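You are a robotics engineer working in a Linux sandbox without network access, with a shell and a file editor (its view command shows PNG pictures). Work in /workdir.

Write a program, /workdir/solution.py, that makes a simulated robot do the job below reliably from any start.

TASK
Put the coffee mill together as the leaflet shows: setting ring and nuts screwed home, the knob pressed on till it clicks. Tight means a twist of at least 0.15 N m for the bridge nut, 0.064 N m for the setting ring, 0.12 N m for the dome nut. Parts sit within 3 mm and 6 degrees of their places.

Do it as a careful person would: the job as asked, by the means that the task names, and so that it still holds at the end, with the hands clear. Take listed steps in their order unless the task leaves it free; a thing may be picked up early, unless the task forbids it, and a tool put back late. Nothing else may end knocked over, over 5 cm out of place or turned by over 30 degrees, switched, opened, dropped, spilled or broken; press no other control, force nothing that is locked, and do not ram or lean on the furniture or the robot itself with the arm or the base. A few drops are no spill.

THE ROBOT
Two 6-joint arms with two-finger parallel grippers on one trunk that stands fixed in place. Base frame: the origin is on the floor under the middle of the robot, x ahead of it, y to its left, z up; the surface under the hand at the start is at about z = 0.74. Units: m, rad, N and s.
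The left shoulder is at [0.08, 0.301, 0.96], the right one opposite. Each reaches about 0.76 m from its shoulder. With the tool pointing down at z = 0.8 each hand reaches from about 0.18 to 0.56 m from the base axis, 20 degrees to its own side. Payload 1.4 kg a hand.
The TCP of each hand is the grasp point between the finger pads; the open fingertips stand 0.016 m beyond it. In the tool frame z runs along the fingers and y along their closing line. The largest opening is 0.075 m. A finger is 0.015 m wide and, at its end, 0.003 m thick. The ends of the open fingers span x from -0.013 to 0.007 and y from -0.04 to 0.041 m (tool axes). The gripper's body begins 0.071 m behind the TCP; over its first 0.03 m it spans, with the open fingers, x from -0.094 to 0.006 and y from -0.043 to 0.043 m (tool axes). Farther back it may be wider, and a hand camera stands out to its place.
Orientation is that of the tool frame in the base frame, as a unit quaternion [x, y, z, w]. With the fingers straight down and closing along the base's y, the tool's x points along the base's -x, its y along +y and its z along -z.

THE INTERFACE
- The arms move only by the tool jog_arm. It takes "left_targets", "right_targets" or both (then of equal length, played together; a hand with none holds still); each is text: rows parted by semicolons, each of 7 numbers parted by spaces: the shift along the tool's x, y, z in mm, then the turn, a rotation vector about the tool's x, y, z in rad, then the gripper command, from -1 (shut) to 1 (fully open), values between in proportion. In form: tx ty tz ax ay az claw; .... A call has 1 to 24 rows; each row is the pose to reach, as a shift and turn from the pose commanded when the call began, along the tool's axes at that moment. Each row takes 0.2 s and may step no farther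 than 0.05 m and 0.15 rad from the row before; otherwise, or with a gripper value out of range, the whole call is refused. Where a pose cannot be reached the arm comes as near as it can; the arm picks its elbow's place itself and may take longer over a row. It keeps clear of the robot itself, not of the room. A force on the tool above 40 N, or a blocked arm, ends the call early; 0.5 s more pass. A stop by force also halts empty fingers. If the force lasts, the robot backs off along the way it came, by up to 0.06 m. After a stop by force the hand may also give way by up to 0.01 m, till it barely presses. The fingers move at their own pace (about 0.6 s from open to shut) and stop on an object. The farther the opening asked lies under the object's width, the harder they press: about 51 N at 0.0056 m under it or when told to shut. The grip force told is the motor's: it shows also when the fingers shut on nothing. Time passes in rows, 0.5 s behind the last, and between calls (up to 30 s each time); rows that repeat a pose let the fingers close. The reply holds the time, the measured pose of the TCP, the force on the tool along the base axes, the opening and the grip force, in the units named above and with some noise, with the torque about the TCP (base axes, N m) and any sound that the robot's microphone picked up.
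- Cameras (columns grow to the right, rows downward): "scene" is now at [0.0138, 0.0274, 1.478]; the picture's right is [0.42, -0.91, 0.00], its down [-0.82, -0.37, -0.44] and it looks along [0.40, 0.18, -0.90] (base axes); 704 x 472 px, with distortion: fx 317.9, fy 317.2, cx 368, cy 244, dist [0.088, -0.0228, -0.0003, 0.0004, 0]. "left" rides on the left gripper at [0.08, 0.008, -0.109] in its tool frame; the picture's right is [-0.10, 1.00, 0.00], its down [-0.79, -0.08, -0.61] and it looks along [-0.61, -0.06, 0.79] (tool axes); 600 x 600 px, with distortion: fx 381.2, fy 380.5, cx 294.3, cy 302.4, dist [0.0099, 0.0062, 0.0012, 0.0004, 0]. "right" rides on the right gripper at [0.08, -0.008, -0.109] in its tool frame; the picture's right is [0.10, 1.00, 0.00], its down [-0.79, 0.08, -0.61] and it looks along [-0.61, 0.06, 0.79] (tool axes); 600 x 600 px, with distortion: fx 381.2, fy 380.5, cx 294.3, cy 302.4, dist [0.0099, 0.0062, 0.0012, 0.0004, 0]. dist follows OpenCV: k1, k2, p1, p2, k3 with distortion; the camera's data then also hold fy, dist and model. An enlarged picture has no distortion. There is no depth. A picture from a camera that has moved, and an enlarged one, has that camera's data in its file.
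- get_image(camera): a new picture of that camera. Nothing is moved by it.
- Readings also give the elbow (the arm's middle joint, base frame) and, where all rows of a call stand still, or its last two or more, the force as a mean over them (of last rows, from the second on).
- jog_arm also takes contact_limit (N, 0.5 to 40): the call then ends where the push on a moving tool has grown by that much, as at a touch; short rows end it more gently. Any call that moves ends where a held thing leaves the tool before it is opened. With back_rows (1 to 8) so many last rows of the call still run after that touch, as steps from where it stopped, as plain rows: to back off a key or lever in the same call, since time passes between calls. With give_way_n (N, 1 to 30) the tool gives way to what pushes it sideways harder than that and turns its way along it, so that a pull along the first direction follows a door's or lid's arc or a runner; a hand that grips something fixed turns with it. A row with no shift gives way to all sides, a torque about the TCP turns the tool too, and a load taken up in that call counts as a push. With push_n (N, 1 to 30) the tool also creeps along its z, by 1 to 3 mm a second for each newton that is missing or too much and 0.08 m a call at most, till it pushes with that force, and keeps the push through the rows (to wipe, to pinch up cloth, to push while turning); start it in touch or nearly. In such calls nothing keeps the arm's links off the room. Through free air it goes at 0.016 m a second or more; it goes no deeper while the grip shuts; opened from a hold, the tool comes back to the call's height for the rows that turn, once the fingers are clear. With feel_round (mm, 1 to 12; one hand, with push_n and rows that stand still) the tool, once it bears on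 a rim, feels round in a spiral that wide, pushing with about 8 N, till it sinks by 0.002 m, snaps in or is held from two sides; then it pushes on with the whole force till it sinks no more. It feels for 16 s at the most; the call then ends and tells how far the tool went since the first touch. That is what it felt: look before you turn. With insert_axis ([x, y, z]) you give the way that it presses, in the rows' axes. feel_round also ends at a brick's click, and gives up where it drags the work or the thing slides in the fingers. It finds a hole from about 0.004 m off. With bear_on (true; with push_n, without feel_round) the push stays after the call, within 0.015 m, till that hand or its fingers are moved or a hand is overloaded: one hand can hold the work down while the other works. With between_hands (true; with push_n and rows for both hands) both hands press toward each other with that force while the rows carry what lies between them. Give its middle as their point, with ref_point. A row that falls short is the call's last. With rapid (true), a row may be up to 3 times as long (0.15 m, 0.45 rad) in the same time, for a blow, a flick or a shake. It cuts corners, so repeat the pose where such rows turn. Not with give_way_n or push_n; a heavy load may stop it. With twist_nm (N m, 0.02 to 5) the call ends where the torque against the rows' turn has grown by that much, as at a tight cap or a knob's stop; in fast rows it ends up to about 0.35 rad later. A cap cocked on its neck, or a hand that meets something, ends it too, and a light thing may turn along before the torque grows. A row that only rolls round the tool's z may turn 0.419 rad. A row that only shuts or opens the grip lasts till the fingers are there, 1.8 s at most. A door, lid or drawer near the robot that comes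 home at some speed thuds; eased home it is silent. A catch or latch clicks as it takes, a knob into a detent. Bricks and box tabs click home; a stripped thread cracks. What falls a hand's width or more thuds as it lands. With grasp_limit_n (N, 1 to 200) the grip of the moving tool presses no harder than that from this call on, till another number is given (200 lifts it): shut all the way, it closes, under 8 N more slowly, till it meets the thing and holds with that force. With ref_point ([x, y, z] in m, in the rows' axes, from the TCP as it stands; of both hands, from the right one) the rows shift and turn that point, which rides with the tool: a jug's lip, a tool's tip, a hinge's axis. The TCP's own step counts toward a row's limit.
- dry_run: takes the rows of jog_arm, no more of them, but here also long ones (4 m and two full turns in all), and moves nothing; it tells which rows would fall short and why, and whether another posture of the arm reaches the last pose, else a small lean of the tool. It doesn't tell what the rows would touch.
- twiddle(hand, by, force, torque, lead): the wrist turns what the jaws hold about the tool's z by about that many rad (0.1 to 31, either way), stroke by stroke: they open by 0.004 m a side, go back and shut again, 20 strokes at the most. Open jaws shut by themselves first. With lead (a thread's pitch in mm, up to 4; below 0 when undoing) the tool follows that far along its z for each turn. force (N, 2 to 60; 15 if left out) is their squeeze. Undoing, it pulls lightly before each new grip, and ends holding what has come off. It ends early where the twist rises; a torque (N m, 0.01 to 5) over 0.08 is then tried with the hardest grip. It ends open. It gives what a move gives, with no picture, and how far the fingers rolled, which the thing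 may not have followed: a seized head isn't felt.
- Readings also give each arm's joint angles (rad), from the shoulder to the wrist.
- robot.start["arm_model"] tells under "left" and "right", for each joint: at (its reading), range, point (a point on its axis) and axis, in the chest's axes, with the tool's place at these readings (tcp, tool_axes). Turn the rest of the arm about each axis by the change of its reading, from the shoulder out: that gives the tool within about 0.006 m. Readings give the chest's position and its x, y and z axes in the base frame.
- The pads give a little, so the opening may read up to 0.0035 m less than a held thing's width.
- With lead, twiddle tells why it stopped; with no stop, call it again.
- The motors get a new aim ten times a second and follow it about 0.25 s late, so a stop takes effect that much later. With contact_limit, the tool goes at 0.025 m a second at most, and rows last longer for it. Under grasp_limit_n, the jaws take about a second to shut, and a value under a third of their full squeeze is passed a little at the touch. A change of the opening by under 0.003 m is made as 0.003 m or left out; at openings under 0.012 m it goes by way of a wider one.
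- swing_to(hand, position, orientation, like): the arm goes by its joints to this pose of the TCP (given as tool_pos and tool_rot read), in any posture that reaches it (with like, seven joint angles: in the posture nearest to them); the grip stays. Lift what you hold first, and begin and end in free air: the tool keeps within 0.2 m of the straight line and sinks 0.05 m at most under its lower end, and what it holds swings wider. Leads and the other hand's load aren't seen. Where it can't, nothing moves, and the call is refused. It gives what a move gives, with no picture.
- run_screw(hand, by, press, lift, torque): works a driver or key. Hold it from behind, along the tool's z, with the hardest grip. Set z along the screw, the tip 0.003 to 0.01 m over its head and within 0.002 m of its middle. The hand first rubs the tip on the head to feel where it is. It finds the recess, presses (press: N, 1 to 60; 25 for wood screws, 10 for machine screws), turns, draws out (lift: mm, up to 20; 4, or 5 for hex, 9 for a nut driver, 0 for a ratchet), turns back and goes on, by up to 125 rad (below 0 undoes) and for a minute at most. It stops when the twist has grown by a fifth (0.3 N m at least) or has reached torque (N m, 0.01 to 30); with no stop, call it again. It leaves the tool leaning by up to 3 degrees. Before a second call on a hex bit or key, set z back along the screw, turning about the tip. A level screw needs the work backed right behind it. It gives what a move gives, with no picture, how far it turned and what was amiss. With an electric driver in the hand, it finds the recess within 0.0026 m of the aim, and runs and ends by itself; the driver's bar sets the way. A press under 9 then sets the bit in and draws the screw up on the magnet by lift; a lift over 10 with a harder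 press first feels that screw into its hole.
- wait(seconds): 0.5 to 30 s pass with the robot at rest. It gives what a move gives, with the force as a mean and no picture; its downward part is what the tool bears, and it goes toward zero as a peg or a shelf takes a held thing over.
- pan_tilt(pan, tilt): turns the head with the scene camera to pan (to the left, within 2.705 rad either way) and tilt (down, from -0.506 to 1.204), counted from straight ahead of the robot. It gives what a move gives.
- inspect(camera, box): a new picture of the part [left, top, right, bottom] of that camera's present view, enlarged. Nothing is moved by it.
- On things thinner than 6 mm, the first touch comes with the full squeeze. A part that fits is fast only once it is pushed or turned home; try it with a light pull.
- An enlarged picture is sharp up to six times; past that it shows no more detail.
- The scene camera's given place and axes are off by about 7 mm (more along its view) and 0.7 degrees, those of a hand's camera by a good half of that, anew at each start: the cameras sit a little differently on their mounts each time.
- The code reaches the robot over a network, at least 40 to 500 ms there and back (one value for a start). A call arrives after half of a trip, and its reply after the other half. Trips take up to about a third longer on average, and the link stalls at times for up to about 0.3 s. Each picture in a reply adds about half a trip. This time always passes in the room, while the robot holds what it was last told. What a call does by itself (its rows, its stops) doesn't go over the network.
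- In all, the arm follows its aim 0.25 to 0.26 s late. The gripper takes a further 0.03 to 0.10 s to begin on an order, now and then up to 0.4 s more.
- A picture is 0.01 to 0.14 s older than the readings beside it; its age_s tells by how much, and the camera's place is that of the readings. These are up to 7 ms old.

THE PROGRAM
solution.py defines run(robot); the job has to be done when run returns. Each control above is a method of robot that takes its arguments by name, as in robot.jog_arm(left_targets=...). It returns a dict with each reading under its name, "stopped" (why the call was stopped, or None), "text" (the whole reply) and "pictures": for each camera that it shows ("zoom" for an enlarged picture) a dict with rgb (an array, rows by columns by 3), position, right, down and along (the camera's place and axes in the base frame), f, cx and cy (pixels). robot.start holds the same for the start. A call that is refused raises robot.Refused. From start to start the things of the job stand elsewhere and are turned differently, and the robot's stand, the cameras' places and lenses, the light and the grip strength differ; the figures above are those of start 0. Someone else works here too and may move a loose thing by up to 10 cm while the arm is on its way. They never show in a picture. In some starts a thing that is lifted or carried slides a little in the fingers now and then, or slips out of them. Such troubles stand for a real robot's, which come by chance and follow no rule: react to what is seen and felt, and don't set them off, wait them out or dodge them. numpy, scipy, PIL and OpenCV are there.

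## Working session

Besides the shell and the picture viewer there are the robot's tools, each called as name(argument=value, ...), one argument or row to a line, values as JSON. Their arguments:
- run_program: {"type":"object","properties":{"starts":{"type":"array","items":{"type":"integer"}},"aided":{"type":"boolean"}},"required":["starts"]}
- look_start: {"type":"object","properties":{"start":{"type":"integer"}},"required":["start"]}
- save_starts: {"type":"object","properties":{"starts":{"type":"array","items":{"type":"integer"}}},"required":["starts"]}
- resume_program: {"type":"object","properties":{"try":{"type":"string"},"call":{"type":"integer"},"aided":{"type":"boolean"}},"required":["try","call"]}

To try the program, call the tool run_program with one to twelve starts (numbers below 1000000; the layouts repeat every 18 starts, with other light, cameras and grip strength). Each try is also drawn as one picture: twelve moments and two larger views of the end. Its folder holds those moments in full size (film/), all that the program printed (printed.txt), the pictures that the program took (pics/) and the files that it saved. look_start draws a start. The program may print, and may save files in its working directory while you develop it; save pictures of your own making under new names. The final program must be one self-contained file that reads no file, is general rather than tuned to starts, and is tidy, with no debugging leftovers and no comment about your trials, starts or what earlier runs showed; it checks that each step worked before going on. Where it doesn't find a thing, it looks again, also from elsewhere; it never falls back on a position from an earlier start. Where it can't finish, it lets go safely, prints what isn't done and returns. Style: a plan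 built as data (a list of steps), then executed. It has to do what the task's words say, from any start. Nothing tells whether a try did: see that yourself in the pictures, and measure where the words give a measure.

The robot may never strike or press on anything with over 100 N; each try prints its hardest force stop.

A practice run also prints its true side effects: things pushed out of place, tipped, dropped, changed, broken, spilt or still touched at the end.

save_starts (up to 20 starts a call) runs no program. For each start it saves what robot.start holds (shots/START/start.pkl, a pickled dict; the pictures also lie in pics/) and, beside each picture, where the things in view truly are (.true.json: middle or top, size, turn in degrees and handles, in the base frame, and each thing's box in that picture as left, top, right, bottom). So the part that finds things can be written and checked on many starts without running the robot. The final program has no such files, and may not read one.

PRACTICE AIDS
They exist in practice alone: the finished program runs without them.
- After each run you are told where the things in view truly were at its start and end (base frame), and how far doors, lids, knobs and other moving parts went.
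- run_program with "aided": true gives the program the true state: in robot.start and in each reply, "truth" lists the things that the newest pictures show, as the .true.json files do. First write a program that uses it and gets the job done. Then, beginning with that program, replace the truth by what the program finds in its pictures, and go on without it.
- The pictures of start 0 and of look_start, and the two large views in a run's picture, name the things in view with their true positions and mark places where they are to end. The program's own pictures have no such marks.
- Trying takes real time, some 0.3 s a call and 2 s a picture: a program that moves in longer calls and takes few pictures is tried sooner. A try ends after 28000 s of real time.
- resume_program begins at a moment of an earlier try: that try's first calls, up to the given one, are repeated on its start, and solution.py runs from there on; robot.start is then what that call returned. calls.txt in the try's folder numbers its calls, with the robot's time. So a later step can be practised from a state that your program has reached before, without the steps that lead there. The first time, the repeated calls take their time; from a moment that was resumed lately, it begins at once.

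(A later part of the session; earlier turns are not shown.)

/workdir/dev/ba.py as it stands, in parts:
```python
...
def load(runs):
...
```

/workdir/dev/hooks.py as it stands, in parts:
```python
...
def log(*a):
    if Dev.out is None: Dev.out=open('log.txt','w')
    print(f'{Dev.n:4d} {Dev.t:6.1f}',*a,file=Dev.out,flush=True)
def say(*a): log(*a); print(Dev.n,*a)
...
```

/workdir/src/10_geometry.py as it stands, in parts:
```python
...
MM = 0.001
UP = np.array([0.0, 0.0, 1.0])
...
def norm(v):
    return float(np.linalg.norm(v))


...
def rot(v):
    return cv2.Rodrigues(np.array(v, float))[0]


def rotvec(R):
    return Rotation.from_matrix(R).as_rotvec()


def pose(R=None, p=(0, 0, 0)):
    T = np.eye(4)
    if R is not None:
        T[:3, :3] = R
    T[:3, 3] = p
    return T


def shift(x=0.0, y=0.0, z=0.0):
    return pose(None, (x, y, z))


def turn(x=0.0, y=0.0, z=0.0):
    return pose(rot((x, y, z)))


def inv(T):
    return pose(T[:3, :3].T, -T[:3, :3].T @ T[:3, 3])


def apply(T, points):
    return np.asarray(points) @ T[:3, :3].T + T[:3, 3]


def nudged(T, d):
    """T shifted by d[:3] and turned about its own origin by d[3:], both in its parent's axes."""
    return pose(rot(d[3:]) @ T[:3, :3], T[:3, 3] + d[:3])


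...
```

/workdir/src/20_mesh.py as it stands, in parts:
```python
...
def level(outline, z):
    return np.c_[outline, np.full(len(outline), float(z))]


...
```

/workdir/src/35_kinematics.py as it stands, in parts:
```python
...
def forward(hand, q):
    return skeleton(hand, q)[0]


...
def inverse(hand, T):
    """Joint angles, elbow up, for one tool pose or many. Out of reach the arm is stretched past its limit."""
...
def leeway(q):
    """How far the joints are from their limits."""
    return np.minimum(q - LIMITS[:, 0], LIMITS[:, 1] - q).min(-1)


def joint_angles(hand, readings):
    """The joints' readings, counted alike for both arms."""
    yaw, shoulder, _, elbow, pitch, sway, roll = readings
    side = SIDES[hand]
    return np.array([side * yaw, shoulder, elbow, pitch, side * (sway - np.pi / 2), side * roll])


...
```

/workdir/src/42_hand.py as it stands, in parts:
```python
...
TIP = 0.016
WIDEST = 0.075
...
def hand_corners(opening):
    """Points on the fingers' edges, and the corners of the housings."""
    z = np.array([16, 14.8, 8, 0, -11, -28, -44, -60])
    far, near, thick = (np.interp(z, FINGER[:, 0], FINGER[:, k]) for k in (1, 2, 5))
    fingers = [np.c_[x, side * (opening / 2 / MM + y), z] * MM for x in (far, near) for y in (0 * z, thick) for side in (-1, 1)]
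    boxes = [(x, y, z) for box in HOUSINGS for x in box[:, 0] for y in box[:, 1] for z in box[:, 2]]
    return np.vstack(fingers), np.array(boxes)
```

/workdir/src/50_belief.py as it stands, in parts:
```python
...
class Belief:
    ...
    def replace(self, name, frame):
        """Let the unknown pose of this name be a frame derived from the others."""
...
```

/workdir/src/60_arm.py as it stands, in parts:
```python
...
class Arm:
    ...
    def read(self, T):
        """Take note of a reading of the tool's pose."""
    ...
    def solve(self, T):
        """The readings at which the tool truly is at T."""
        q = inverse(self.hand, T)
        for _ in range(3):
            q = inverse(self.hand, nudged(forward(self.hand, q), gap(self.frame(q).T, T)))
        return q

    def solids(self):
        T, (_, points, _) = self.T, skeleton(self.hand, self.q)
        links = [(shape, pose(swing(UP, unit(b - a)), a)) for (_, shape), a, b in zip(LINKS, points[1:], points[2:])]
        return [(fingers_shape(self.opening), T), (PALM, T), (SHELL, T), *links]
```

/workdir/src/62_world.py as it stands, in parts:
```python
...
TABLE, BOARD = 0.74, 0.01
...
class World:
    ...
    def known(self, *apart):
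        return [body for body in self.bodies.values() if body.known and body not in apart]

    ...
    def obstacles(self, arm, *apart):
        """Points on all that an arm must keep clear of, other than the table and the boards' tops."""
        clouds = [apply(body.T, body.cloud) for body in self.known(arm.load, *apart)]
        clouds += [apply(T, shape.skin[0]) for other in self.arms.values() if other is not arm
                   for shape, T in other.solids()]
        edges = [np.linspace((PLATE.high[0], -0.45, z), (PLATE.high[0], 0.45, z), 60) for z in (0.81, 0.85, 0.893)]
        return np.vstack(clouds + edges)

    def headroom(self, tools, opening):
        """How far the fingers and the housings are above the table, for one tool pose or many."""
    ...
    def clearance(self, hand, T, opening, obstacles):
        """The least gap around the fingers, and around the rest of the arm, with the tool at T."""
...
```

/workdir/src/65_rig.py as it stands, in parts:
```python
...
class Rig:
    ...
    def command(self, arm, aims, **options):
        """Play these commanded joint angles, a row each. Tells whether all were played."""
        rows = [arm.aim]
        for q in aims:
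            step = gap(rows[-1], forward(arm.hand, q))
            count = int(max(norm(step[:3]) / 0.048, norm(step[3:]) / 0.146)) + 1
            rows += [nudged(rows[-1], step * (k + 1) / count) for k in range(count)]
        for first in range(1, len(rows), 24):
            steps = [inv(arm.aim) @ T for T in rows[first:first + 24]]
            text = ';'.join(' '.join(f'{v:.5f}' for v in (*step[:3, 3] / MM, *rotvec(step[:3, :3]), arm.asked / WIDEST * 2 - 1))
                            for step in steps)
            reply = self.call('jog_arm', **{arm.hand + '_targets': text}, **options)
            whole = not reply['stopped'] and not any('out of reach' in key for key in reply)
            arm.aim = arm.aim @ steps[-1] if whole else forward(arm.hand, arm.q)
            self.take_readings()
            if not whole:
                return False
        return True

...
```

```bash
cd /workdir && cat src/62_world.py src/70_eyes.py dev/hooks.py dev/exp4.py dev/build.py dev/common.py dev/mont.py; tail -30 runs/010_start55/log.txt
```

```text
# ---------------------------------------------------------------- the things on the table

TABLE, BOARD = 0.74, 0.01


class Body:
    """A thing whose pose is kept within its parent: the room (None), the arm that holds it, or the case."""

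    def __init__(self, name, kind, belief):
        self.name, self.kind, self.belief = name, kind, belief
        self.shape = SHAPES[kind]
        self.cloud = self.shape.cloud()
        if kind in BOARDS:
            self.cloud = self.cloud[self.cloud[:, 2] > BOARD]
        self.parent, self.known = None, False

    def frame(self):
        return self.belief.follow(self.parent.frame() if self.parent else self.belief.fixed(pose()), self.name)

    @property
    def T(self):
        return self.frame().T

    @property
    def local(self):
        return self.belief.values[self.name]

    def put(self, T, doubt, parent=None):
        self.belief.put(self.name, T, doubt)
        self.parent, self.known = parent, True

    def hand_to(self, parent):
        frame = self.frame()
        self.belief.replace(self.name, frame.seen_from(parent.frame()) if parent else frame)
        self.parent = parent

    def unsettle(self, shifts, turns):
        """It may have moved by about this much (m, rad), along its parent's axes."""
        self.belief.blur(self.name, spread(np.broadcast_to(shifts, 3), np.broadcast_to(turns, 3)))


BOARDS = ('left board', 'right board')


class World:
    """The arms, the things and the room between them."""

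    def __init__(self, start):
        self.belief = Belief()
        self.arms = {hand: Arm(hand, start, self.belief) for hand in SIDES}
        self.bodies = {name: Body(name, name.rstrip(' 12'), self.belief) for name in NAMES}
        self.belief.put('scene camera', pose(), spread(5 * MM, 5 * MM, 9 * MM, [0.01] * 3))

    def __getitem__(self, name):
        return self.bodies[name]

    def known(self, *apart):
        return [body for body in self.bodies.values() if body.known and body not in apart]

    def floor(self, points, margin=0.002):
        """Height of the table or board under the points; a board counts from margin outside its edges."""
        height = np.full(points.shape[:-1], TABLE)
        for board in (self[name] for name in BOARDS if self[name].known):
            within = np.abs(apply(inv(board.local), points)[..., :2]) < board.shape.high[:2] + margin
            height[within.all(-1)] = TABLE + BOARD
        return height

    def obstacles(self, arm, *apart):
        """Points on all that an arm must keep clear of, other than the table and the boards' tops."""
        clouds = [apply(body.T, body.cloud) for body in self.known(arm.load, *apart)]
        clouds += [apply(T, shape.skin[0]) for other in self.arms.values() if other is not arm
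                   for shape, T in other.solids()]
        edges = [np.linspace((PLATE.high[0], -0.45, z), (PLATE.high[0], 0.45, z), 60) for z in (0.81, 0.85, 0.893)]
        return np.vstack(clouds + edges)

    def headroom(self, tools, opening):
        """How far the fingers and the housings are above the table, for one tool pose or many."""
        rooms = []
        for corners in hand_corners(opening):
            points = corners @ np.swapaxes(tools[..., :3, :3], -1, -2) + tools[..., None, :3, 3]
            room = np.minimum(points[..., 2] - self.floor(points), box_distance(points, PLATE.low, PLATE.high) - 0.005)
            rooms.append(room.min(-1))
        return rooms

    def clearance(self, hand, T, opening, obstacles):
        """The least gap around the fingers, and around the rest of the arm, with the tool at T."""
        fingers, rest = self.headroom(T, opening)
        near = apply(inv(T), obstacles[((obstacles - apply(T, (0, 0, -0.09))) ** 2).sum(1) < 0.19 ** 2])
        fingers = finger_distance(near[near[:, 2] > -0.1], opening).min(initial=fingers)
        near = near[near[:, 2] < -0.03]
        rest = min(box_distance(near, *box).min(initial=rest) for box in HOUSINGS)
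        joints = skeleton(hand, inverse(hand, T))[1]
        for (radius, _), a, b in zip(LINKS[1:], joints[2:], joints[3:]):
            tall = obstacles[obstacles[:, 2] > min(a[2], b[2]) - 0.08] - a
            along = np.clip(tall @ (b - a) / norm(b - a) ** 2, 0, 1)
            rest = min(np.linalg.norm(tall - np.outer(along, b - a), axis=1).min(initial=1), b[2] - TABLE - BOARD,
                       rest + radius) - radius
        return fingers, rest

    def load_clearance(self, shape, T, obstacles):
        corners = apply(T, shape.corners)
        near = obstacles[((obstacles - apply(T, shape.centre)) ** 2).sum(1) < (shape.radius + 0.05) ** 2]
        return box_distance(apply(inv(T), near), shape.low, shape.high).min(initial=(corners[:, 2] - self.floor(corners)).min())
# ---------------------------------------------------------------- looking

class Eyes:
    """Takes pictures and lets the belief learn from them."""

    def __init__(self, rig):
        self.rig, self.world, self.belief = rig, rig.world, rig.world.belief
        self.whole = {camera: View(picture) for camera, picture in rig.robot.start['pictures'].items()}

    def camera(self, view):
        if view.camera == 'scene':
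            return self.belief.follow(self.belief.fixed(view.told), 'scene camera')
        return self.world.arms[view.camera].camera()

    def picture(self, camera, points=None, least=150):
        """A new picture, enlarged around the points if any are given."""
        whole, robot = self.whole[camera], self.rig.robot
        whole.camera = camera
        if points is None:
            view = View(robot.get_image(camera=camera)['pictures'][camera])
        else:
            whole.T = self.camera(whole).T
            pixels = np.clip(whole.project(points), 0, whole.size)
            aspect = whole.size / whole.size[0]
            half = min(max((np.ptp(pixels, axis=0) / aspect).max() * 0.55 + 12, least / 2), whole.size[0] / 2) * aspect
            middle = np.clip((pixels.min(0) + pixels.max(0)) / 2, half, whole.size - half)
            view = View(robot.inspect(camera=camera, box=np.r_[middle - half, middle + half].astype(int).tolist())
                        ['pictures']['zoom'])
        view.camera, whole.told = camera, view.told
        if camera != 'scene':
            arm = self.world.arms[camera]
            arm.read(view.told @ inv(arm.mount))
        view.T = self.camera(view).T
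        return view

    def blinds(self, view):
        """The parts of the robot that may hide something in a view."""
        solids = [(PLATE, pose())]
        for hand, arm in self.world.arms.items():
            solids += arm.solids()[:2 if hand == view.camera else None]
        return solids

    def in_the_way(self, view, body, blinds):
        back = inv(view.T)
        return [(shape, back @ T) for shape, T in blinds + [(other.shape, other.T) for other in self.world.known(body)]]

    def measure(self, view, body, blinds, least=0.4):
        """Fit a body to a view and learn from it. Returns the fit if it was good."""
        frame = body.frame().seen_from(self.camera(view))
        fit = match(view, body.shape, frame.T, self.belief.doubt(frame), self.in_the_way(view, body, blinds))
        if fit is None or fit.quality < least or fit.surprise > 30:
            return None
        self.belief.learn(frame.J, fit.information, fit.pull)
        view.T = self.camera(view).T
        return fit

    def take_in(self, view, apart=()):
        """Learn from all known things that show in a view. Returns the good fits by body."""
        blinds, shown = self.blinds(view), []
        for body in self.world.known(self.world['leaflet'], *apart):
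            pixels = view.project(apply(body.T, body.shape.skin[0]))
            pixels = pixels[view.within(pixels)]
            if len(pixels) > (8 if body.kind in BOARDS else 60):
                shown.append((body.kind in BOARDS, -np.ptp(pixels, axis=0).sum() * len(pixels), body.name))
        fits = {self.world[name]: self.measure(view, self.world[name], blinds) for _, _, name in sorted(shown)}
        return {body: fit for body, fit in fits.items() if fit}

    def look(self, arm, *bodies):
        """Look at these bodies with a hand's camera. Returns the good fits by body."""
        points = np.vstack([apply(body.T, body.shape.corners) for body in bodies]) if bodies else None
        return self.take_in(self.picture(arm.hand, points, 200))

    def find_fingers(self, arm):
        """Learn from the fingers' outline how the hand's camera really sits."""
        tips = [(x, y, z) for x in (-0.02, 0.007) for y in (-arm.opening / 2, arm.opening / 2) for z in (-0.02, TIP)]
        view = self.picture(arm.hand, apply(arm.T, tips), 230)
        frame = arm.frame().seen_from(arm.camera())
        fit = match(view, fingers_shape(arm.opening), frame.T, self.belief.doubt(frame), [(PALM, frame.T @ shift(z=0.012))])
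        if fit and fit.quality > 0.25:
            self.belief.learn(frame.J, fit.information, fit.pull)
# ======================= DEV ONLY
import pickle, time, os, json
np.set_printoptions(precision=2, suppress=True, linewidth=220)
TRUE_NAMES={'mill case':'case','grounds drawer':'drawer','burr spindle':'spindle','mill funnel':'funnel','bearing bridge':'bridge','spindle bush':'bush','mill crank':'crank','crank knob':'knob','crank parts board':'right board','burr parts board':'left board','mill leaflet':'leaflet'}
class Dev:
    n=0; t=0; truth={}; out=None; calls=[]; world=None; cpu0=time.process_time(); draw=True
def log(*a):
    if Dev.out is None: Dev.out=open('log.txt','w')
    print(f'{Dev.n:4d} {Dev.t:6.1f}',*a,file=Dev.out,flush=True)
def say(*a): log(*a); print(Dev.n,*a)
def mm(g): return np.r_[g[:3]*1e3,np.degrees(g[3:])]
def note_truth(r):
    seen={}
    for t in r.get('truth') or []: seen.setdefault(TRUE_NAMES.get(t['name'],t['name']),[]).append(dict(t,n=Dev.n))
    Dev.truth.update(seen)
class Spy:
    def __init__(s,robot): s.r=robot; s.start=robot.start; s.Refused=robot.Refused; note_truth(robot.start)
    def __getattr__(s,name):
        def f(**k):
            Dev.n+=1
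            try: r=getattr(s.r,name)(**k)
            except s.Refused as e: log('REFUSED',name,e); Dev.calls.append(dict(n=Dev.n,name=name,args=k,refused=str(e))); raise
            Dev.t=r.get('t',Dev.t); note_truth(r)
            w=Dev.world
            Dev.calls.append(dict(n=Dev.n,name=name,args=k,reply={a:b for a,b in r.items() if a not in('pictures','text')},before={h:(a.q.copy(),a.aim.copy()) for h,a in w.arms.items()} if w else None))
            odd={a:b for a,b in r.items() if b is not None and a not in('text','pictures','truth','t','chest position','chest axes','head pan, tilt') and not a.startswith(('left_','right_'))}
            if odd and name not in('inspect','get_image'): log('  ',name,odd)
            return r
        return f
def true_gap(body):
    ts=Dev.truth.get(body.kind)
    if not ts: return ''
    T=body.T; c=apply(T,body.shape.centre); t=min(ts,key=lambda t:norm(t['centre']-c))
    if t['n']!=Dev.n: return ''
    d=(c-t['centre'])*1e3
    return f"err {d[0]:.1f} {d[1]:.1f} {d[2]:.1f} tilt {np.degrees(angle(T[:3,2],UP)):.1f}/{t['tilt']}"+('' if body.shape.turned else f" yaw {np.degrees(wrap(yaw_of(T)-np.radians(t['yaw']))):.1f}")
def overlay(view,traces,name):
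    im=(255*(view.rgb/255)**.65).astype(np.uint8)
    for fit,ok in traces:
        if fit is None: continue
        tr=fit.trace
        if not len(tr.points): continue
        px=view.pixels(apply(fit.T,tr.points)); hits=getattr(fit,'hits',np.zeros(len(px)))
        if len(hits)!=len(px): hits=np.zeros(len(px))
        for x,h in zip(px,hits): cv2.circle(im,tuple(np.rint(x*16).astype(int)),12,((0,255,0) if h>.4 else (0,160,255)) if ok else (255,0,255),-1,cv2.LINE_AA,4)
    os.makedirs('ov',exist_ok=True); cv2.imwrite(f'ov/{name}.jpg',im[...,::-1],[cv2.IMWRITE_JPEG_QUALITY,88])
_match=match
def match(view,shape,T,doubt,others,*a,**k):
    fit=_match(view,shape,T,doubt,others,*a,**k); Dev.fit=fit; Dev.args=(T,doubt); return fit
_measure=Eyes.measure
def measure(self,view,body,blinds,*a,**k):
    Dev.fit=None; r=_measure(self,view,body,blinds,*a,**k); f=Dev.fit
    if f is not None:
        view.__dict__.setdefault('traces',[]).append((f,r is not None))
        view.__dict__.setdefault('cases',[]).append(dict(name=body.name,kind=body.kind,T=Dev.args[0],doubt=Dev.args[1],fit=f.T,q=f.quality,ok=r is not None))
        log(f"      {'+' if r else '-'} {body.name:14s} n{len(f.trace.points):3d} q{f.quality:.2f} s{getattr(f,'surprise',0):4.1f} mv",mm(gap(Dev.args[0],f.T)).round(1),true_gap(body))
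    return r
Eyes.measure=measure
def snapshot(view):
    w=Dev.world; os.makedirs('snap',exist_ok=True)
    pickle.dump(dict(n=Dev.n,camera=view.camera,T=view.T,cases=view.__dict__.get('cases',[]),bodies={b.name:b.T for b in w.known()},arms={h:(a.T,a.opening,a.q) for h,a in w.arms.items()},truth={k:v for k,v in Dev.truth.items() if v[0]['n']==Dev.n}),open(f'snap/{Dev.n:04d}.pkl','wb'))
_take=Eyes.take_in
def take_in(self,view,*a,**k):
    log('   look',view.camera,f'f{view.f:.0f}'); r=_take(self,view,*a,**k)
    if Dev.draw: overlay(view,view.__dict__.get('traces',[]),f'{Dev.n:04d}')
    snapshot(view); return r
Eyes.take_in=take_in
_ff=Eyes.find_fingers
def find_fingers(self,arm):
    _ff(self,arm); f=Dev.fit; log('fingers',arm.hand,f'q{f.quality:.2f}',mm(gap(arm.mount,self.belief.values[arm.hand+' camera']))); overlay(f.trace.view,[(f,True)],f'{Dev.n:04d}')
Eyes.find_fingers=find_fingers
_settle=Rig.settle
def settle(self,arm,goal,point=pose(),*a,**k):
    n=Dev.n; g=mm(gap(arm.T@point,goal)); r=_settle(self,arm,goal,point,*a,**k); log('   settle',r,Dev.n-n,g.round(1),'->',mm(gap(arm.T@point,goal)).round(1)); return r
Rig.settle=settle
def put_from_truth(world,things):
    nuts=0
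    for t in things:
        name=TRUE_NAMES.get(t['name'],t['name'])
        if name=='bridge nut': nuts+=1; name+=f' {nuts}'
        if name not in world.bodies: continue
        b=world[name]; R=rot([0,0,np.radians(t['yaw'])]); c=np.array(t['centre'])
        T=pose(R,[c[0],c[1],t['foot_top_z'][0]]) if name in BOARDS else pose(R,c-R@b.shape.centre)
        if t['tilt'] not in (0,180): continue
        b.put(T,spread(.002,.002,.0003,.001,.001,.02))
def finish():
    pickle.dump(Dev.calls,open('calls.pkl','wb')); say('cpu',round(time.process_time()-Dev.cpu0),'t',Dev.t)
def guarded(f):
    def run(robot):
        import traceback
        try: f(Spy(robot))
        except Exception: say(traceback.format_exc()[-1500:])
        finish()
    return run
@guarded
def run(robot):
    w=Dev.world=World(robot.start); rig=Rig(robot,w); eyes=Eyes(rig)
    for arm in w.arms.values():
        eyes.find_fingers(arm)
        rig.swing(arm,np.array([-SIDES[arm.hand]*1.5,-0.1,1.85,1.3,0,0])); log('lead',arm.lead*1e3)
    rig.call('pan_tilt',pan=.15,tilt=1.05)
    v=eyes.picture('scene'); eyes.whole['scene']=v
    pts=np.array([(x,y,.75) for x in(.15,.72) for y in(-.5,.78)]); px=np.clip(v.project(pts),0,v.size); lo,hi=px.min(0),px.max(0)
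    log(lo,hi,v.f); size=v.size/(1400/v.f); n=np.ceil((hi-lo)/size/.97).astype(int)
    things={}
    for x in np.linspace(lo[0],hi[0]-size[0],n[0]):
        for y in np.linspace(lo[1],hi[1]-size[1],n[1]):
            r=robot.inspect(camera='scene',box=[int(x),int(y),int(x+size[0]),int(y+size[1])])
            for t in r.get('truth',[]): things[t['name'],tuple(np.round(t['centre'],2))]=t
    json.dump(list(things.values()),open('things.json','w'))
    put_from_truth(w,things.values())
    rng=np.random.default_rng(0)
    for arm in w.arms.values():
        rig.grip(arm,.03); eyes.find_fingers(arm); rig.grip(arm,.075)
        ts=[t for t in things.values() if 'board' not in t['name'] and 'leaflet' not in t['name'] and (t['centre'][1]>w['case'].T[1,3]-.01)==(arm.hand=='left')]
        for t in sorted(ts,key=lambda t:-max(t['size'])):
            c=np.array(t['centre']); obs=w.obstacles(arm); best=None
            for tilt in (0,.3,.6):
                for yaw in rng.permutation(np.arange(-2,2,.2)):
                    T=pose(rot([0,0,yaw])@rot([0,-tilt,0])@np.diag([-1.,1,-1]),c+[0,0,t['size'][2]/2])@shift(z=-.06)
                    if best is None and leeway(inverse(arm.hand,T))>.15 and min(w.clearance(arm.hand,T,.075,obs))>.03 and T[2,3]>.8: best=T
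            if best is None: log('none',t['name']); continue
            log('VIEW',t['name'])
            try: rig.travel(arm,arm.solve(best))
            except Trouble as e: say(e); continue
            log('miss',mm(gap(arm.T,best)),'lead',arm.lead*1e3)
            eyes.look(arm)
            rig.settle(arm,best)
            eyes.take_in(eyes.picture(arm.hand,c+np.array([[1,1,1],[-1,-1,-1],[1,-1,1],[-1,1,-1]])*max(t['size'])/2,200))
        rig.park(arm)
import sys, glob
# python3 dev/build.py [dev files...]  -> solution.py
parts=[open(f).read().strip('\n') for f in sorted(glob.glob('/workdir/src/*.py'))]+[open(f).read() for f in sys.argv[1:]]
open('/workdir/solution.py','w').write('\n\n\n'.join(parts)+'\n')
import pickle, glob, json, sys, time
for _f in sorted(glob.glob('/workdir/src/*.py')): exec(compile(open(_f).read(),_f,'exec'))
np.set_printoptions(precision=2, suppress=True, linewidth=200)
import sys
from PIL import Image, ImageDraw
def mont(files,out,cols=4,size=400):
    ims=[Image.open(f).convert('RGB') for f in files]
    h=int(size*max(i.size[1]/i.size[0] for i in ims)); rows=(len(ims)+cols-1)//cols
    o=Image.new('RGB',(cols*size,rows*h))
    for k,(f,im) in enumerate(zip(files,ims)):
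        im=im.resize((size,int(size*im.size[1]/im.size[0])),Image.LANCZOS); ImageDraw.Draw(im).text((3,3),f.split('/')[-1][:-4],fill=(255,255,0))
        o.paste(im,((k%cols)*size,(k//cols)*h))
    o.save(out)
if __name__=='__main__': mont(sys.argv[3:],'/tmp/m.png',int(sys.argv[1]),int(sys.argv[2]))
           ~~~~~~~~~~~~^^
Refused: row 1 steps farther than a row can; nothing moved

The above exception was the direct cause of the following exception:

Traceback (most recent call last):
  File "solution.py", line 1317, in run
    try: f(Spy(robot))
         ~^^^^^^^^^^^^
  File "solution.py", line 1357, in run
    rig.settle(arm,best)
    ~~~~~~~~~~^^^^^^^^^^
  File "solution.py", line 1300, in settle
    n=Dev.n; g=mm(gap(arm.T@point,goal)); r=_settle(self,arm,goal,point,*a,**k); log('   settle',r,Dev.n-n,g.round(1),'->',mm(gap(arm.T@point,goal)).round(1)); return r
                                            ~~~~~~~^^^^^^^^^^^^^^^^^^^^^^^^^^^^
  File "solution.py", line 1056, in settle
    self.nudge(arm, change)
    ~~~~~~~~~~^^^^^^^^^^^^^
  File "solution.py", line 1039, in nudge
    return self.command(arm, [arm.q + lead])
           ~~~~~~~~~~~~^^^^^^^^^^^^^^^^^^^^^
  File "solution.py", line 1009, in command
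    reply = self.call('jog_arm', **{arm.hand + '_targets': text}, **options)
  File "solution.py", line 979, in call
    raise Trouble(f'{control} was refused: {refusal}') from refusal
<run_path>.Trouble: jog_arm was refused: row 1 steps farther than a row can; nothing moved

  64   69.8 cpu 3 t 69.8
```

```bash
cd /workdir && head -60 runs/010_start55/log.txt | cut -c1-200; python3 - <<'E'
exec(open('dev/common.py').read())
C=pickle.load(open('runs/010_start55/calls.pkl','rb'))
for c in C[-12:]:
    a={k:(v if len(str(v))<150 else str(v)[-150:]) for k,v in c['args'].items()}
    print(c['n'],c['name'],a)
    if 'reply' in c and c['name']=='jog_arm':
        q,aim=c['before']['left']; print('   before lead',(inverse('left',aim)-q)*1e3, 'q',q, 'after',(joint_angles('left',c['reply']['left_joint angles'])-q)*1e3, c['reply']['stopped'])
E
```

```text
   1    0.0 fingers left q0.73 [-3.82 -1.34  4.63 -0.23  0.03 -0.29]
   2    2.6 lead [ 4.31 -8.57  6.64  4.94  5.04  5.32]
   3    2.6 fingers right q0.78 [ 3.78  3.12 -3.34 -0.3   0.13 -0.  ]
   4    4.8 lead [-6.03 -8.72  6.98  2.74 -9.21  2.97]
   6    6.3 [ 56.56 142.6 ] [618.28 397.86] 315.1
  19   13.1    jog_arm {"left joints allow a turn about the tool's z of": [2.094, -2.094]}
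  20   13.1 fingers left q0.44 [-4.35 -0.93  4.14 -0.12  0.3  -0.2 ]
  21   14.7    jog_arm {"left joints allow a turn about the tool's z of": [2.094, -2.094]}
  21   14.7 VIEW mill case
  22   20.0    jog_arm {"left joints allow a turn about the tool's z of": [1.047, -3.142]}
  22   20.0 miss [ 1.13  0.81  1.5   0.74 -0.15 -0.25] lead [ -3.71  12.95 -13.73   1.17  -5.86   6.05]
  23   20.0    look left f381
  23   20.0       + case           n112 q0.67 s 5.1 mv [-16.   -1.6   4.   -0.9  -3.5  -2.5] err 0.9 0.3 0.0 tilt 0.0/0 yaw -0.0
  23   20.0       + crank          n 90 q0.53 s 2.4 mv [-2.1 -2.8 -2.1  0.1  0.9 -1.3] err -0.0 0.8 -0.0 tilt 0.0/0 yaw 1.4
  23   20.0       + setting ring   n 86 q0.74 s 1.1 mv [-2.5 -0.7  1.1  0.1 -0.2  0.1] err -1.1 0.3 -0.0 tilt 0.0/0
  23   20.0       + lock washer    n 72 q0.59 s 0.1 mv [ 0.9  0.1 -0.9 -0.2 -0.2 -0.2] err 0.5 -0.1 0.0 tilt 0.0/0
  23   20.0       + bush           n 82 q0.76 s 0.9 mv [-0.7 -1.6 -0.2  0.  -0.1 -0.2] err -0.9 1.1 -0.0 tilt 0.0/0
  23   20.0       + thrust washer  n 67 q0.69 s 0.3 mv [ 0.2 -1.  -0.5 -0.  -0.  -0. ] err -0.1 1.0 -0.0 tilt 0.0/0
  23   20.0       + dome nut       n 57 q0.50 s 0.9 mv [1.3 1.2 1.7 0.2 0.1 0.1] err 1.4 -0.8 0.0 tilt 0.0/0
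  24   21.5    jog_arm {"left joints allow a turn about the tool's z of": [1.047, -3.142]}
  25   22.5    jog_arm {"left joints allow a turn about the tool's z of": [1.047, -3.142]}
  26   23.4    jog_arm {"left joints allow a turn about the tool's z of": [1.047, -3.142]}
  26   23.4    settle True 3 [-3.4  1.6 -3.  -0.8  3.6 -0.7] -> [-0.2  0.2 -0.8 -0.   0.1 -0.2]
  27   23.4    look left f583
  27   23.4       + case           n114 q0.71 s 1.6 mv [ 0.4  1.2  0.1 -0.4 -0.2 -0.1] err 1.9 -1.0 0.1 tilt 0.0/0 yaw 0.2
  27   23.4       + lock washer    n110 q0.64 s 0.1 mv [-0.2 -0.2  0.  -0.  -0.1 -0. ] err 0.5 -0.2 -0.0 tilt 0.0/0
  27   23.4       + bush           n130 q0.72 s 0.4 mv [ 0.1 -0.4  0.1 -0.1 -0.  -0.1] err -1.1 1.0 -0.1 tilt 0.0/0
  27   23.4       + dome nut       n 87 q0.59 s 1.4 mv [-0.3  0.6  1.   0.1  0.   0.1] err 1.5 -1.2 -0.0 tilt 0.0/0
  27   23.4       + crank          n 55 q0.81 s 0.1 mv [ 0.   0.1 -0.1 -0.  -0.1 -0. ] err 0.9 0.3 -0.0 tilt 0.0/0 yaw 1.4
  27   23.4 VIEW bearing bridge
  28   27.2    jog_arm {"left joints allow a turn about the tool's z of": [0.524, -3.665]}
  28   27.2 miss [-0.64  0.27 -0.56 -0.39 -0.07  0.31] lead [ 7.63 -7.84  3.88 -2.    4.93  5.07]
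  29   27.2    look left f381
  29   27.2       + case           n 51 q0.63 s 1.1 mv [3.3 0.6 0.1 0.1 0.  0.1] err 2.5 -0.5 0.2 tilt 0.0/0 yaw 0.1
  29   27.2       + bridge         n215 q0.72 s 2.5 mv [ 3.7  0.8  2.1 -0.1 -0.1  0.1] err 1.9 0.2 -0.1 tilt 0.0/0 yaw 0.1
  29   27.2       + spindle        n 93 q0.83 s 0.6 mv [ 1.1 -1.1 -0.6 -0.1  0.   0. ] err 0.2 1.2 -0.0 tilt 0.0/0
  29   27.2       + bridge nut 2   n226 q0.67 s 0.9 mv [ 2.   2.4 -1.9  0.5 -0.3 -0.1] err 1.1 -0.5 0.1 tilt 0.0/0
  29   27.2       + left board     n143 q0.73 s 4.6 mv [ 0.9 -0.9  1.8  0.  -0.1 -0.5] err 0.6 0.9 0.4 tilt 0.0/0 yaw 0.4
  30   28.7    jog_arm {"left joints allow a turn about the tool's z of": [0.524, -3.665]}
  31   29.7    jog_arm {"left joints allow a turn about the tool's z of": [0.524, -3.665]}
  32   30.6    jog_arm {"left joints allow a turn about the tool's z of": [0.524, -3.665]}
  33   31.6    jog_arm {"left joints allow a turn about the tool's z of": [0.524, -3.665]}
  34   32.6    jog_arm {"left joints allow a turn about the tool's z of": [0.524, -3.665]}
  34   32.6    settle True 5 [ 4.3  0.9 -1.5 -0.6  0.3  0.2] -> [ 0.2  0.1  0.3  0.1 -0.3 -0.2]
  35   32.6    look left f462
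  35   32.6       + bridge         n220 q0.71 s 2.1 mv [-0.1  1.1  0.  -0.1 -0.   0.1] err 1.1 0.3 0.0 tilt 0.0/0 yaw 0.1
  35   32.6       + spindle        n101 q0.76 s 0.4 mv [-0.2  0.1  0.2  0.1 -0.1  0. ] err 0.5 1.4 0.0 tilt 0.0/0
  35   32.6       + case           n 99 q0.65 s 0.9 mv [-0.4 -0.4 -1.5  0.1 -0.3 -0.1] err 1.1 -1.0 0.4 tilt 0.0/0 yaw 0.3
  35   32.6       + bridge nut 2   n 64 q0.68 s 0.4 mv [ 0.2 -0.1 -0.   0.   0.   0.1] err 0.8 0.0 0.1 tilt 0.0/0
  35   32.6       + left board     n139 q0.71 s 0.9 mv [-0.3 -0.   0.4 -0.  -0.1  0.1] err 0.7 0.7 0.3 tilt 0.0/0 yaw 0.3
  35   32.6 VIEW grounds drawer
  36   39.0    jog_arm {"left joints allow a turn about the tool's z of": [0.873, -0.175]}
  36   39.0 miss [ 1.85 -0.98 -1.05  0.25 -0.08 -0.21] lead [-1.86 13.9  -9.1   2.83  1.93 -7.06]
  37   39.0    look left f381
  37   39.0       + drawer         n198 q0.67 s 1.3 mv [ 3.7  4.6 -5.5 -0.3  0.9  0.5] err -0.1 0.5 0.0 tilt 0.0/0 yaw 0.1
  37   39.0       + spindle        n130 q0.82 s 1.1 mv [-1.2 -0.2 -1.2  0.  -0.2 -0.1] err 0.3 1.2 0.1 tilt 0.0/0
  37   39.0       + bridge nut 1   n109 q0.80 s 0.0 mv [-0.  -0.2 -0.1  0.  -0.  -0. ] err -0.2 0.1 -0.0 tilt 0.0/0
  37   39.0       + left board     n 67 q0.52 s 1.4 mv [-0.6 -0.1  0.4 -0.  -0.3  0. ] err 0.5 0.4 0.2 tilt 0.0/0 yaw 0.3
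  38   40.6    jog_arm {"left joints allow a turn about the tool's z of": [0.873, -0.175]}
  39   41.6    jog_arm {"left joints allow a turn about the tool's z of": [0.873, -0.175]}
53 jog_arm {'left_targets': '-6.44328 2.57676 -5.16009 -0.02366 -0.01865 -0.00241 1.00000'}
   before lead [  3.62 -16.76   5.3    3.13   2.45   3.38] q [1.03 0.59 1.61 1.   0.04 0.64] after [ -1.71 -13.19   0.22  -5.03  -4.02  -3.71] None
54 jog_arm {'left_targets': '5.76777 -6.78300 11.47216 0.03451 0.03333 0.01165 1.00000'}
   before lead [ -1.83 -12.4   -6.68  -0.59  -1.25  -3.52] q [1.03 0.57 1.61 0.99 0.03 0.64] after [-3.14  1.33  3.66  4.01  4.01  1.86] None
55 jog_arm {'left_targets': '-2.15995 1.62856 0.35065 -0.00669 -0.00897 0.00046 1.00000'}
   before lead [-2.63 11.84  3.52  3.16  2.86  4.03] q [1.02 0.57 1.62 1.   0.04 0.64] after [ 0.09  1.22  2.14 -1.36 -0.    2.09] None
56 jog_arm {'left_targets': '-0.31629 1.16874 -0.12717 -0.00955 0.00106 -0.00812 1.00000'}
   before lead [-2.54  9.86  3.84 -8.37  2.86  2.16] q [1.02 0.58 1.62 1.   0.04 0.64] after [  0.18  -0.65   2.66 -11.    -4.01  -3.82] None
57 jog_arm {'left_targets': '1.11040 -2.31663 -0.43466 0.01262 0.00369 0.00928 1.00000'}
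   before lead [-3.02 10.75  1.79 -3.04 -1.42 -2.55] q [1.02 0.58 1.62 0.99 0.03 0.63] after [0.57 0.56 1.22 3.24 1.98 4.57] None
58 jog_arm {'left_targets': '-2.72708 1.22431 -0.33822 -0.00771 -0.01038 -0.00788 1.00000'}
   before lead [-3.48  9.3  -1.27  6.94  4.57  2.87] q [1.02 0.58 1.62 0.99 0.03 0.64] after [ 0.67  2.07 -0.02 -0.02  1.97  0.67] None
59 inspect {'camera': 'left', 'box': [125, 43, 443, 360]}
60 jog_arm {'left_targets': '473 -1.35195 1.00000;-193.39059 -318.67762 28.47522 -0.03865 0.01618 -1.40251 1.00000;-189.07905 -317.44631 42.24863 -0.05052 0.02780 -1.40315 1.00000'}
   before lead [-4.19  4.6  -5.95  2.76  3.98 -4.9 ] q [1.02 0.58 1.62 0.99 0.04 0.64] after [ -727.12   387.21  -582.15   199.17    10.32 -2128.45] None
61 get_image {'camera': 'left'}
62 jog_arm {'left_targets': '-2.42971 -8.43270 -7.05781 0.03443 -0.01339 -0.00205 1.00000'}
   before lead [ -3.67  10.96 -20.73  19.48  -1.32  -5.92] q [ 0.3   0.97  1.03  1.19  0.05 -1.49] after [ -1.62  -0.85  -1.24 -14.7  -12.13  -8.19] None
63 jog_arm {'left_targets': '-3.00774 1.28323 -25.54446 -0.00718 -0.00310 0.00287 1.00000'}
   before lead [  0.07   1.4  -92.83  85.41   4.58   1.11] q [ 0.29  0.96  1.03  1.18  0.04 -1.5 ] after [  2.11   4.26 -78.81  89.55  -2.     3.11] None
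64 jog_arm {'left_targets': '373 0.01445 -0.00216 1.00000;0.37872 24.91018 109.14644 -0.12754 0.02892 -0.00432 1.00000;0.56808 37.36526 163.71967 -0.19150 0.04342 -0.00647 1.00000'}
```

```bash
cd /workdir && python3 - <<'E'
import re
s=open('src/65_rig.py').read()
s=s.replace("""            steps = [inv(arm.aim) @ T for T in rows[first:first + 24]]
""","""            chunk = rows[first:first + 24]
            steps = [inv(arm.aim) @ T for T in chunk]
""").replace("arm.aim = arm.aim @ steps[-1] if whole","arm.aim = chunk[-1] if whole")
s=s.replace("""            rows += [nudged(rows[-1], step * (k + 1) / count) for k in range(count)]
""","""            rows += [nudged(forward(arm.hand, q), step * ((k + 1) / count - 1)) for k in range(count)]
""")
open('src/65_rig.py','w').write(s)
s=open('dev/hooks.py').read()
s=s.replace("""and not a.startswith(('left_','right_'))}""","""and not a.startswith(('left_','right_')) and 'joints allow' not in a}""")
s=s.replace("except Exception: say(traceback.format_exc()[-1500:])","except Exception: log(traceback.format_exc()); print(traceback.format_exc()[-200:])")
open('dev/hooks.py','w').write(s)
E
cat dev/lay.py; ls shots | head -30; ls shots/0 shots/0/pics
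```

```text
import json,pickle,collections
import numpy as np
T=collections.defaultdict(list)
for s in range(18):
    th={}
    for c in ('scene','left','right'):
        for t in json.load(open(f'shots/{s}/pics/000_{c}.true.json'))['things']:
            th[(t['name'],tuple(t['centre']))]=t
    for (n,_),t in th.items(): T[n].append((s,t))
for n,l in T.items():
    print(n, l[0][1]['size'])
    print('  '+' | '.join(f"{s}: {t['centre'][0]:.3f} {t['centre'][1]:.3f} {t['centre'][2]:.3f} y{t['yaw']:.0f} t{t['tilt']}" + ('' if t['size']==l[0][1]['size'] else ' S'+str(t['size'])) for s,t in l))
for s in range(18):
    d=pickle.load(open(f'shots/{s}/start.pkl','rb'))
    print(s,d['left_tool_pos'],d['right_tool_pos'],d['head pan, tilt'],d['chest position'],[round(d['pictures'][c]['f']) for c in ('scene','left','right')], [d['pictures'][c]['rgb'].shape for c in ('scene','left')])
0
1
10
11
12
13
14
15
16
17
2
3
4
5
6
7
8
9
shots/0:
pics
start.pkl

shots/0/pics:
000_left.json
000_left.png
000_left.true.json
000_right.json
000_right.png
000_right.true.json
000_scene.json
000_scene.png
000_scene.true.json
```

```bash
cd /workdir && cat > dev/lay2.py <<'E'
import json,numpy as np
def things(s):
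    th={}
    for c in ('scene','left','right'):
        for t in json.load(open(f'/workdir/shots/{s}/pics/000_{c}.true.json'))['things']: th[(t['name'],tuple(t['centre']))]=t
    return list(th.values())
if __name__=='__main__':
  for s in range(18):
    T=things(s); c=[t for t in T if t['name']=='mill case'][0]; p=np.array(c['centre'][:2]); y=np.radians(c['yaw'])
    dl=np.linalg.norm(p-(.06,.3)); dr=np.linalg.norm(p-(.06,-.3)); o=np.array([np.sin(y),-np.cos(y)])
    st=max(np.linalg.norm(p+k*.051*np.array([np.cos(y),np.sin(y)])-(.06,.3)) for k in(-1,1))
    print(s,p,'yaw',round(c['yaw']),f'L{dl:.2f} R{dr:.2f} stud{st:.2f} open',np.round(o,1),' '.join(f"{t['name'].split()[-1]}:{t['tilt']}" for t in T if t['tilt'] and 'knob' not in t['name']))
E
python3 dev/lay2.py; python3 -c "
import json;print(json.load(open('/workdir/shots/0/pics/000_scene.true.json'))['things'][0])"
```

```text
0 [0.363 0.273] yaw 85 L0.30 R0.65 stud0.31 open [ 1.  -0.1] burr:21
1 [0.369 0.241] yaw -130 L0.31 R0.62 stud0.34 open [-0.8  0.6] burr:17
2 [0.319 0.157] yaw 70 L0.30 R0.53 stud0.31 open [ 0.9 -0.3] drawer:9 burr:17 funnel:13 nut:39 nut:39
3 [0.362 0.096] yaw -84 L0.36 R0.50 stud0.40 open [-1.  -0.1] nut:180
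4 [0.274 0.14 ] yaw -73 L0.27 R0.49 stud0.31 open [-1.  -0.3] drawer:7 bush:90
5 [0.411 0.076] yaw 166 L0.42 R0.51 stud0.47 open [0.2 1. ] funnel:13 bush:180
6 [0.435 0.115] yaw -113 L0.42 R0.56 stud0.42 open [-0.9  0.4] spindle:97 funnel:16
7 [0.39 0.01] yaw -103 L0.44 R0.45 stud0.47 open [-1.   0.2] nut:44
8 [0.344 0.054] yaw -13 L0.38 R0.45 stud0.42 open [-0.2 -1. ] drawer:8 spindle:97 nut:86
9 [0.426 0.083] yaw 133 L0.43 R0.53 stud0.47 open [0.7 0.7] drawer:7 funnel:21
10 [0.498 0.117] yaw 74 L0.47 R0.60 stud0.48 open [ 1.  -0.3] 
11 [0.368 0.23 ] yaw 133 L0.32 R0.61 stud0.36 open [0.7 0.7] drawer:7
12 [0.419 0.003] yaw 86 L0.47 R0.47 stud0.50 open [ 1.  -0.1] drawer:8 funnel:18
13 [0.473 0.107] yaw -105 L0.46 R0.58 stud0.47 open [-1.   0.3] drawer:8 spindle:99 nut:45 nut:86
14 [0.307 0.142] yaw -108 L0.29 R0.51 stud0.31 open [-1.   0.3] drawer:7
15 [0.393 0.212] yaw 165 L0.34 R0.61 stud0.40 open [0.3 1. ] funnel:12 ring:24
16 [0.345 0.068] yaw -127 L0.37 R0.47 stud0.37 open [-0.8  0.6] burr:28
17 [0.348 0.205] yaw -102 L0.30 R0.58 stud0.31 open [-1.   0.2] drawer:8
{'name': 'mill case', 'centre': [0.363, 0.273, 0.804], 'size': [0.128, 0.128, 0.128], 'yaw': 85.0, 'tilt': 0, 'foot_top_z': [0.74, 0.868], 'box': [299, 188, 369, 260]}
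```

View /workdir/start0/pics/000_scene.png

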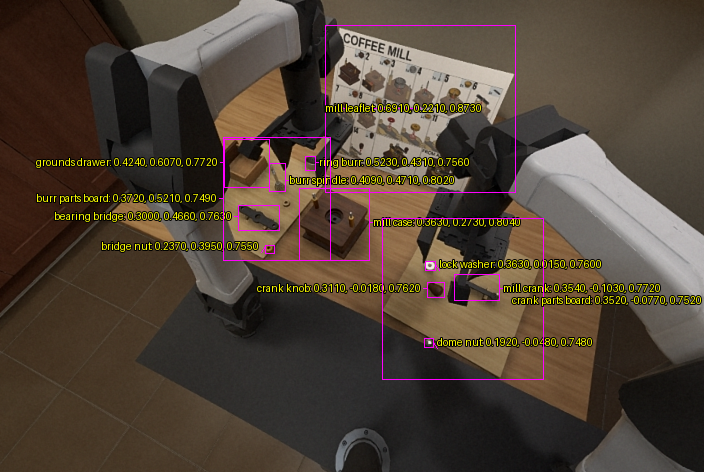

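```bash
cd /workdir && cat > src/75_holds.py <<'E'
# ---------------------------------------------------------------- ways to hold a thing

DOWN = pose(np.diag([-1.0, 1.0, -1.0]))


class Grip:
    """A way to pinch a thing. The fingers close along the y axis of place and reach depth (mm) beyond it."""

    def __init__(self, place, width, depth, pitch, cost):
        self.place, self.width, self.cost = place, width * MM, cost
        self.tool = place @ turn(y=pitch) @ DOWN @ shift(z=depth * MM - TIP)
        self.opening = min(self.width + 0.016, WIDEST)


def pinches(places, width, depths, most=np.pi, cost=0.0):
    """Grips at each place (mm, and a turn), from above and pitched by up to most. The first depth is the best."""
    pitches = [pitch for pitch in np.arange(-18, 18) * np.pi / 18 if abs(pitch) <= most]
    return [Grip(pose(rot(way), np.array(at) * MM), width, depth, pitch, cost + 0.25 * rank)
            for at, way in places for rank, depth in enumerate(depths) for pitch in pitches]


def on_axis(*heights):
    return [((0, 0, height), (0, 0, 0)) for height in heights]


def both_ways(*places):
    return [(at, rotvec(rot(way) @ rot((0, 0, half)))) for at, way in places for half in (0, np.pi)]


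GRIPS = {
    'case': pinches([((x, 0, 92), (0, 0, way)) for x in (-51, 51) for way in np.arange(12) * np.pi / 6], 11.4, (12,), 0.6),
    'drawer': pinches(both_ways(((0, -37.6, 37), (0, 0, 0))), 7.2, (10,), 0.9),
    'ring burr': pinches(on_axis(14.5), 43.8, (3.5,)) + pinches(on_axis(12), 43.8, (5,), cost=0.6),
    'spindle': pinches(on_axis(76), 7.8, (14, 4)),
    'funnel': pinches(both_ways(((0, 37.0, 30), (-0.535, 0, 0))), 2.0, (9,), 0.9),
    'bridge': pinches(both_ways(((0, 0, 4), (0, 0, 0))), 31.7, (6, 3), 0.9),
    'bush': pinches(on_axis(11), 21.8, (3.5,)),
    'bridge nut': pinches(on_axis(6.5), 19.2, (4.8, 3)),
    'thrust washer': pinches(on_axis(1), 28.0, (3.5, 0.8), 0.9),
    'setting ring': pinches(on_axis(5), 35.0, (3.5,)),
    'lock washer': pinches(on_axis(1), 23.8, (3.0, 0.8), 0.9),
    'crank': pinches(both_ways(((0, 0, 5.5), (0, 0, 0))), 23.6, (4.0,), 0.9),
    'dome nut': pinches(on_axis(7.5), 17.2, (5, 3)),
    'knob': pinches(on_axis(22), 27.2, (7, 4)),
}


def spun(T, count):
    """The pose turned about its own z in even steps."""
    return np.array([T @ turn(z=2 * np.pi * k / count) for k in range(count)])


def levelled(T):
    """The pose turned about its own z until its y is level."""
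    return T @ turn(z=np.arctan2(T[2, 1], T[2, 0])) if abs(T[2, 2]) < 0.9995 else T


class Station:
    """Where a body is taken up or let go: any of the poses will do. It comes or leaves along way (m).

    The tool's z may be off the vertical by lean at the most."""

    def __init__(self, poses, way=UP * 0.03, lean=np.pi, cost=0.0):
        self.poses, self.way, self.lean, self.cost = np.array(poses), way, lean, cost
        self.ground = TABLE


class Holds:
    """The cost of each way of holding a body at a station. Obstacles are looked at only where it matters."""

    def __init__(self, world, arm, body, station, tools, openings, costs):
        self.world, self.arm, self.body, self.station, self.openings = world, arm, body, station, openings
        self.tools = station.poses[:, None] @ tools[None]
        raised = self.tools.copy()
        raised[..., :3, 3] += station.way
        room = np.minimum(*(leeway(inverse(arm.hand, T)) for T in (self.tools, raised)))
        lean = np.arccos(np.clip(-self.tools[..., 2, 2], -1, 1))
        lowest = (np.vstack(hand_corners(0.0)) @ self.tools[..., 2, :3, None])[..., 0].min(-1) + self.tools[..., 2, 3]
        self.costs = np.where((room > 0.02) & (lean <= station.lean) & (lowest > TABLE),
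                              costs + station.cost + 0.8 * lean ** 2 + 0.06 / np.maximum(room, 0.02), np.inf)
        self.checked = np.zeros(self.costs.shape, bool)
        self.obstacles = None

    def check(self, at):
        """Add what lack of room costs to one hold."""
        world, arm, T, opening = self.world, self.arm, self.tools[at], self.openings[at[1]]
        if self.obstacles is None:
            self.obstacles = np.vstack([world.obstacles(arm, self.body, arms=False), np.zeros((1, 3))])
        self.checked[at] = True
        low = world.headroom(T, opening)[0]
        self.costs[at] += np.inf if low < 0.0003 else 0.0003 / low
        worst = 0.0
        for stop in (T, T @ shift(z=-0.015), T @ shift(z=-0.04), shift(*self.station.way) @ T):
            if np.isinf(self.costs[at] + worst):
                break
            fingers, rest = world.clearance(arm.hand, stop, opening, self.obstacles, floor=False)
            room = leeway(arm.solve(stop))
            tight = fingers < 0.0005 or rest < 0.006 or room < 0.015
            worst = max(worst, np.inf if tight else 0.0015 / fingers + 0.006 / rest)
        self.costs[at] += worst

    def best(self, grip=None):
        """The index of the cheapest hold, with that grip if one is named, or None."""
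        while True:
            costs = self.costs if grip is None else np.where(np.arange(self.costs.shape[1]) == grip, self.costs, np.inf)
            at = np.unravel_index(costs.argmin(), costs.shape)
            if np.isinf(costs[at]):
                return None
            if self.checked[at]:
                return at
            self.check(at)
E
python3 - <<'E'
s=open('/workdir/src/62_world.py').read()
s=s.replace('''    def obstacles(self, arm, *apart):
        """Points on all that an arm must keep clear of, other than the table and the boards' tops."""
        clouds = [apply(body.T, body.cloud) for body in self.known(arm.load, *apart)]
        clouds += [apply(T, shape.skin[0]) for other in self.arms.values() if other is not arm
                   for shape, T in other.solids()]
''','''    def obstacles(self, arm, *apart, arms=True):
        """Points on all that an arm must keep clear of, other than the table and the boards' tops."""
        clouds = [apply(body.T, body.cloud) for body in self.known(arm.load, *apart)]
        clouds += [apply(T, shape.skin[0]) for other in self.arms.values() if arms and other is not arm
                   for shape, T in other.solids()]
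''')
s=s.replace('''    def clearance(self, hand, T, opening, obstacles):
        """The least gap around the fingers, and around the rest of the arm, with the tool at T."""
        fingers, rest = self.headroom(T, opening)
''','''    def clearance(self, hand, T, opening, obstacles, floor=True):
        """The least gap around the fingers, and around the rest of the arm, with the tool at T."""
        fingers, rest = self.headroom(T, opening)
        fingers = fingers if floor else 1.0
''')
open('/workdir/src/62_world.py','w').write(s)
E
```

```text
(no output)
```

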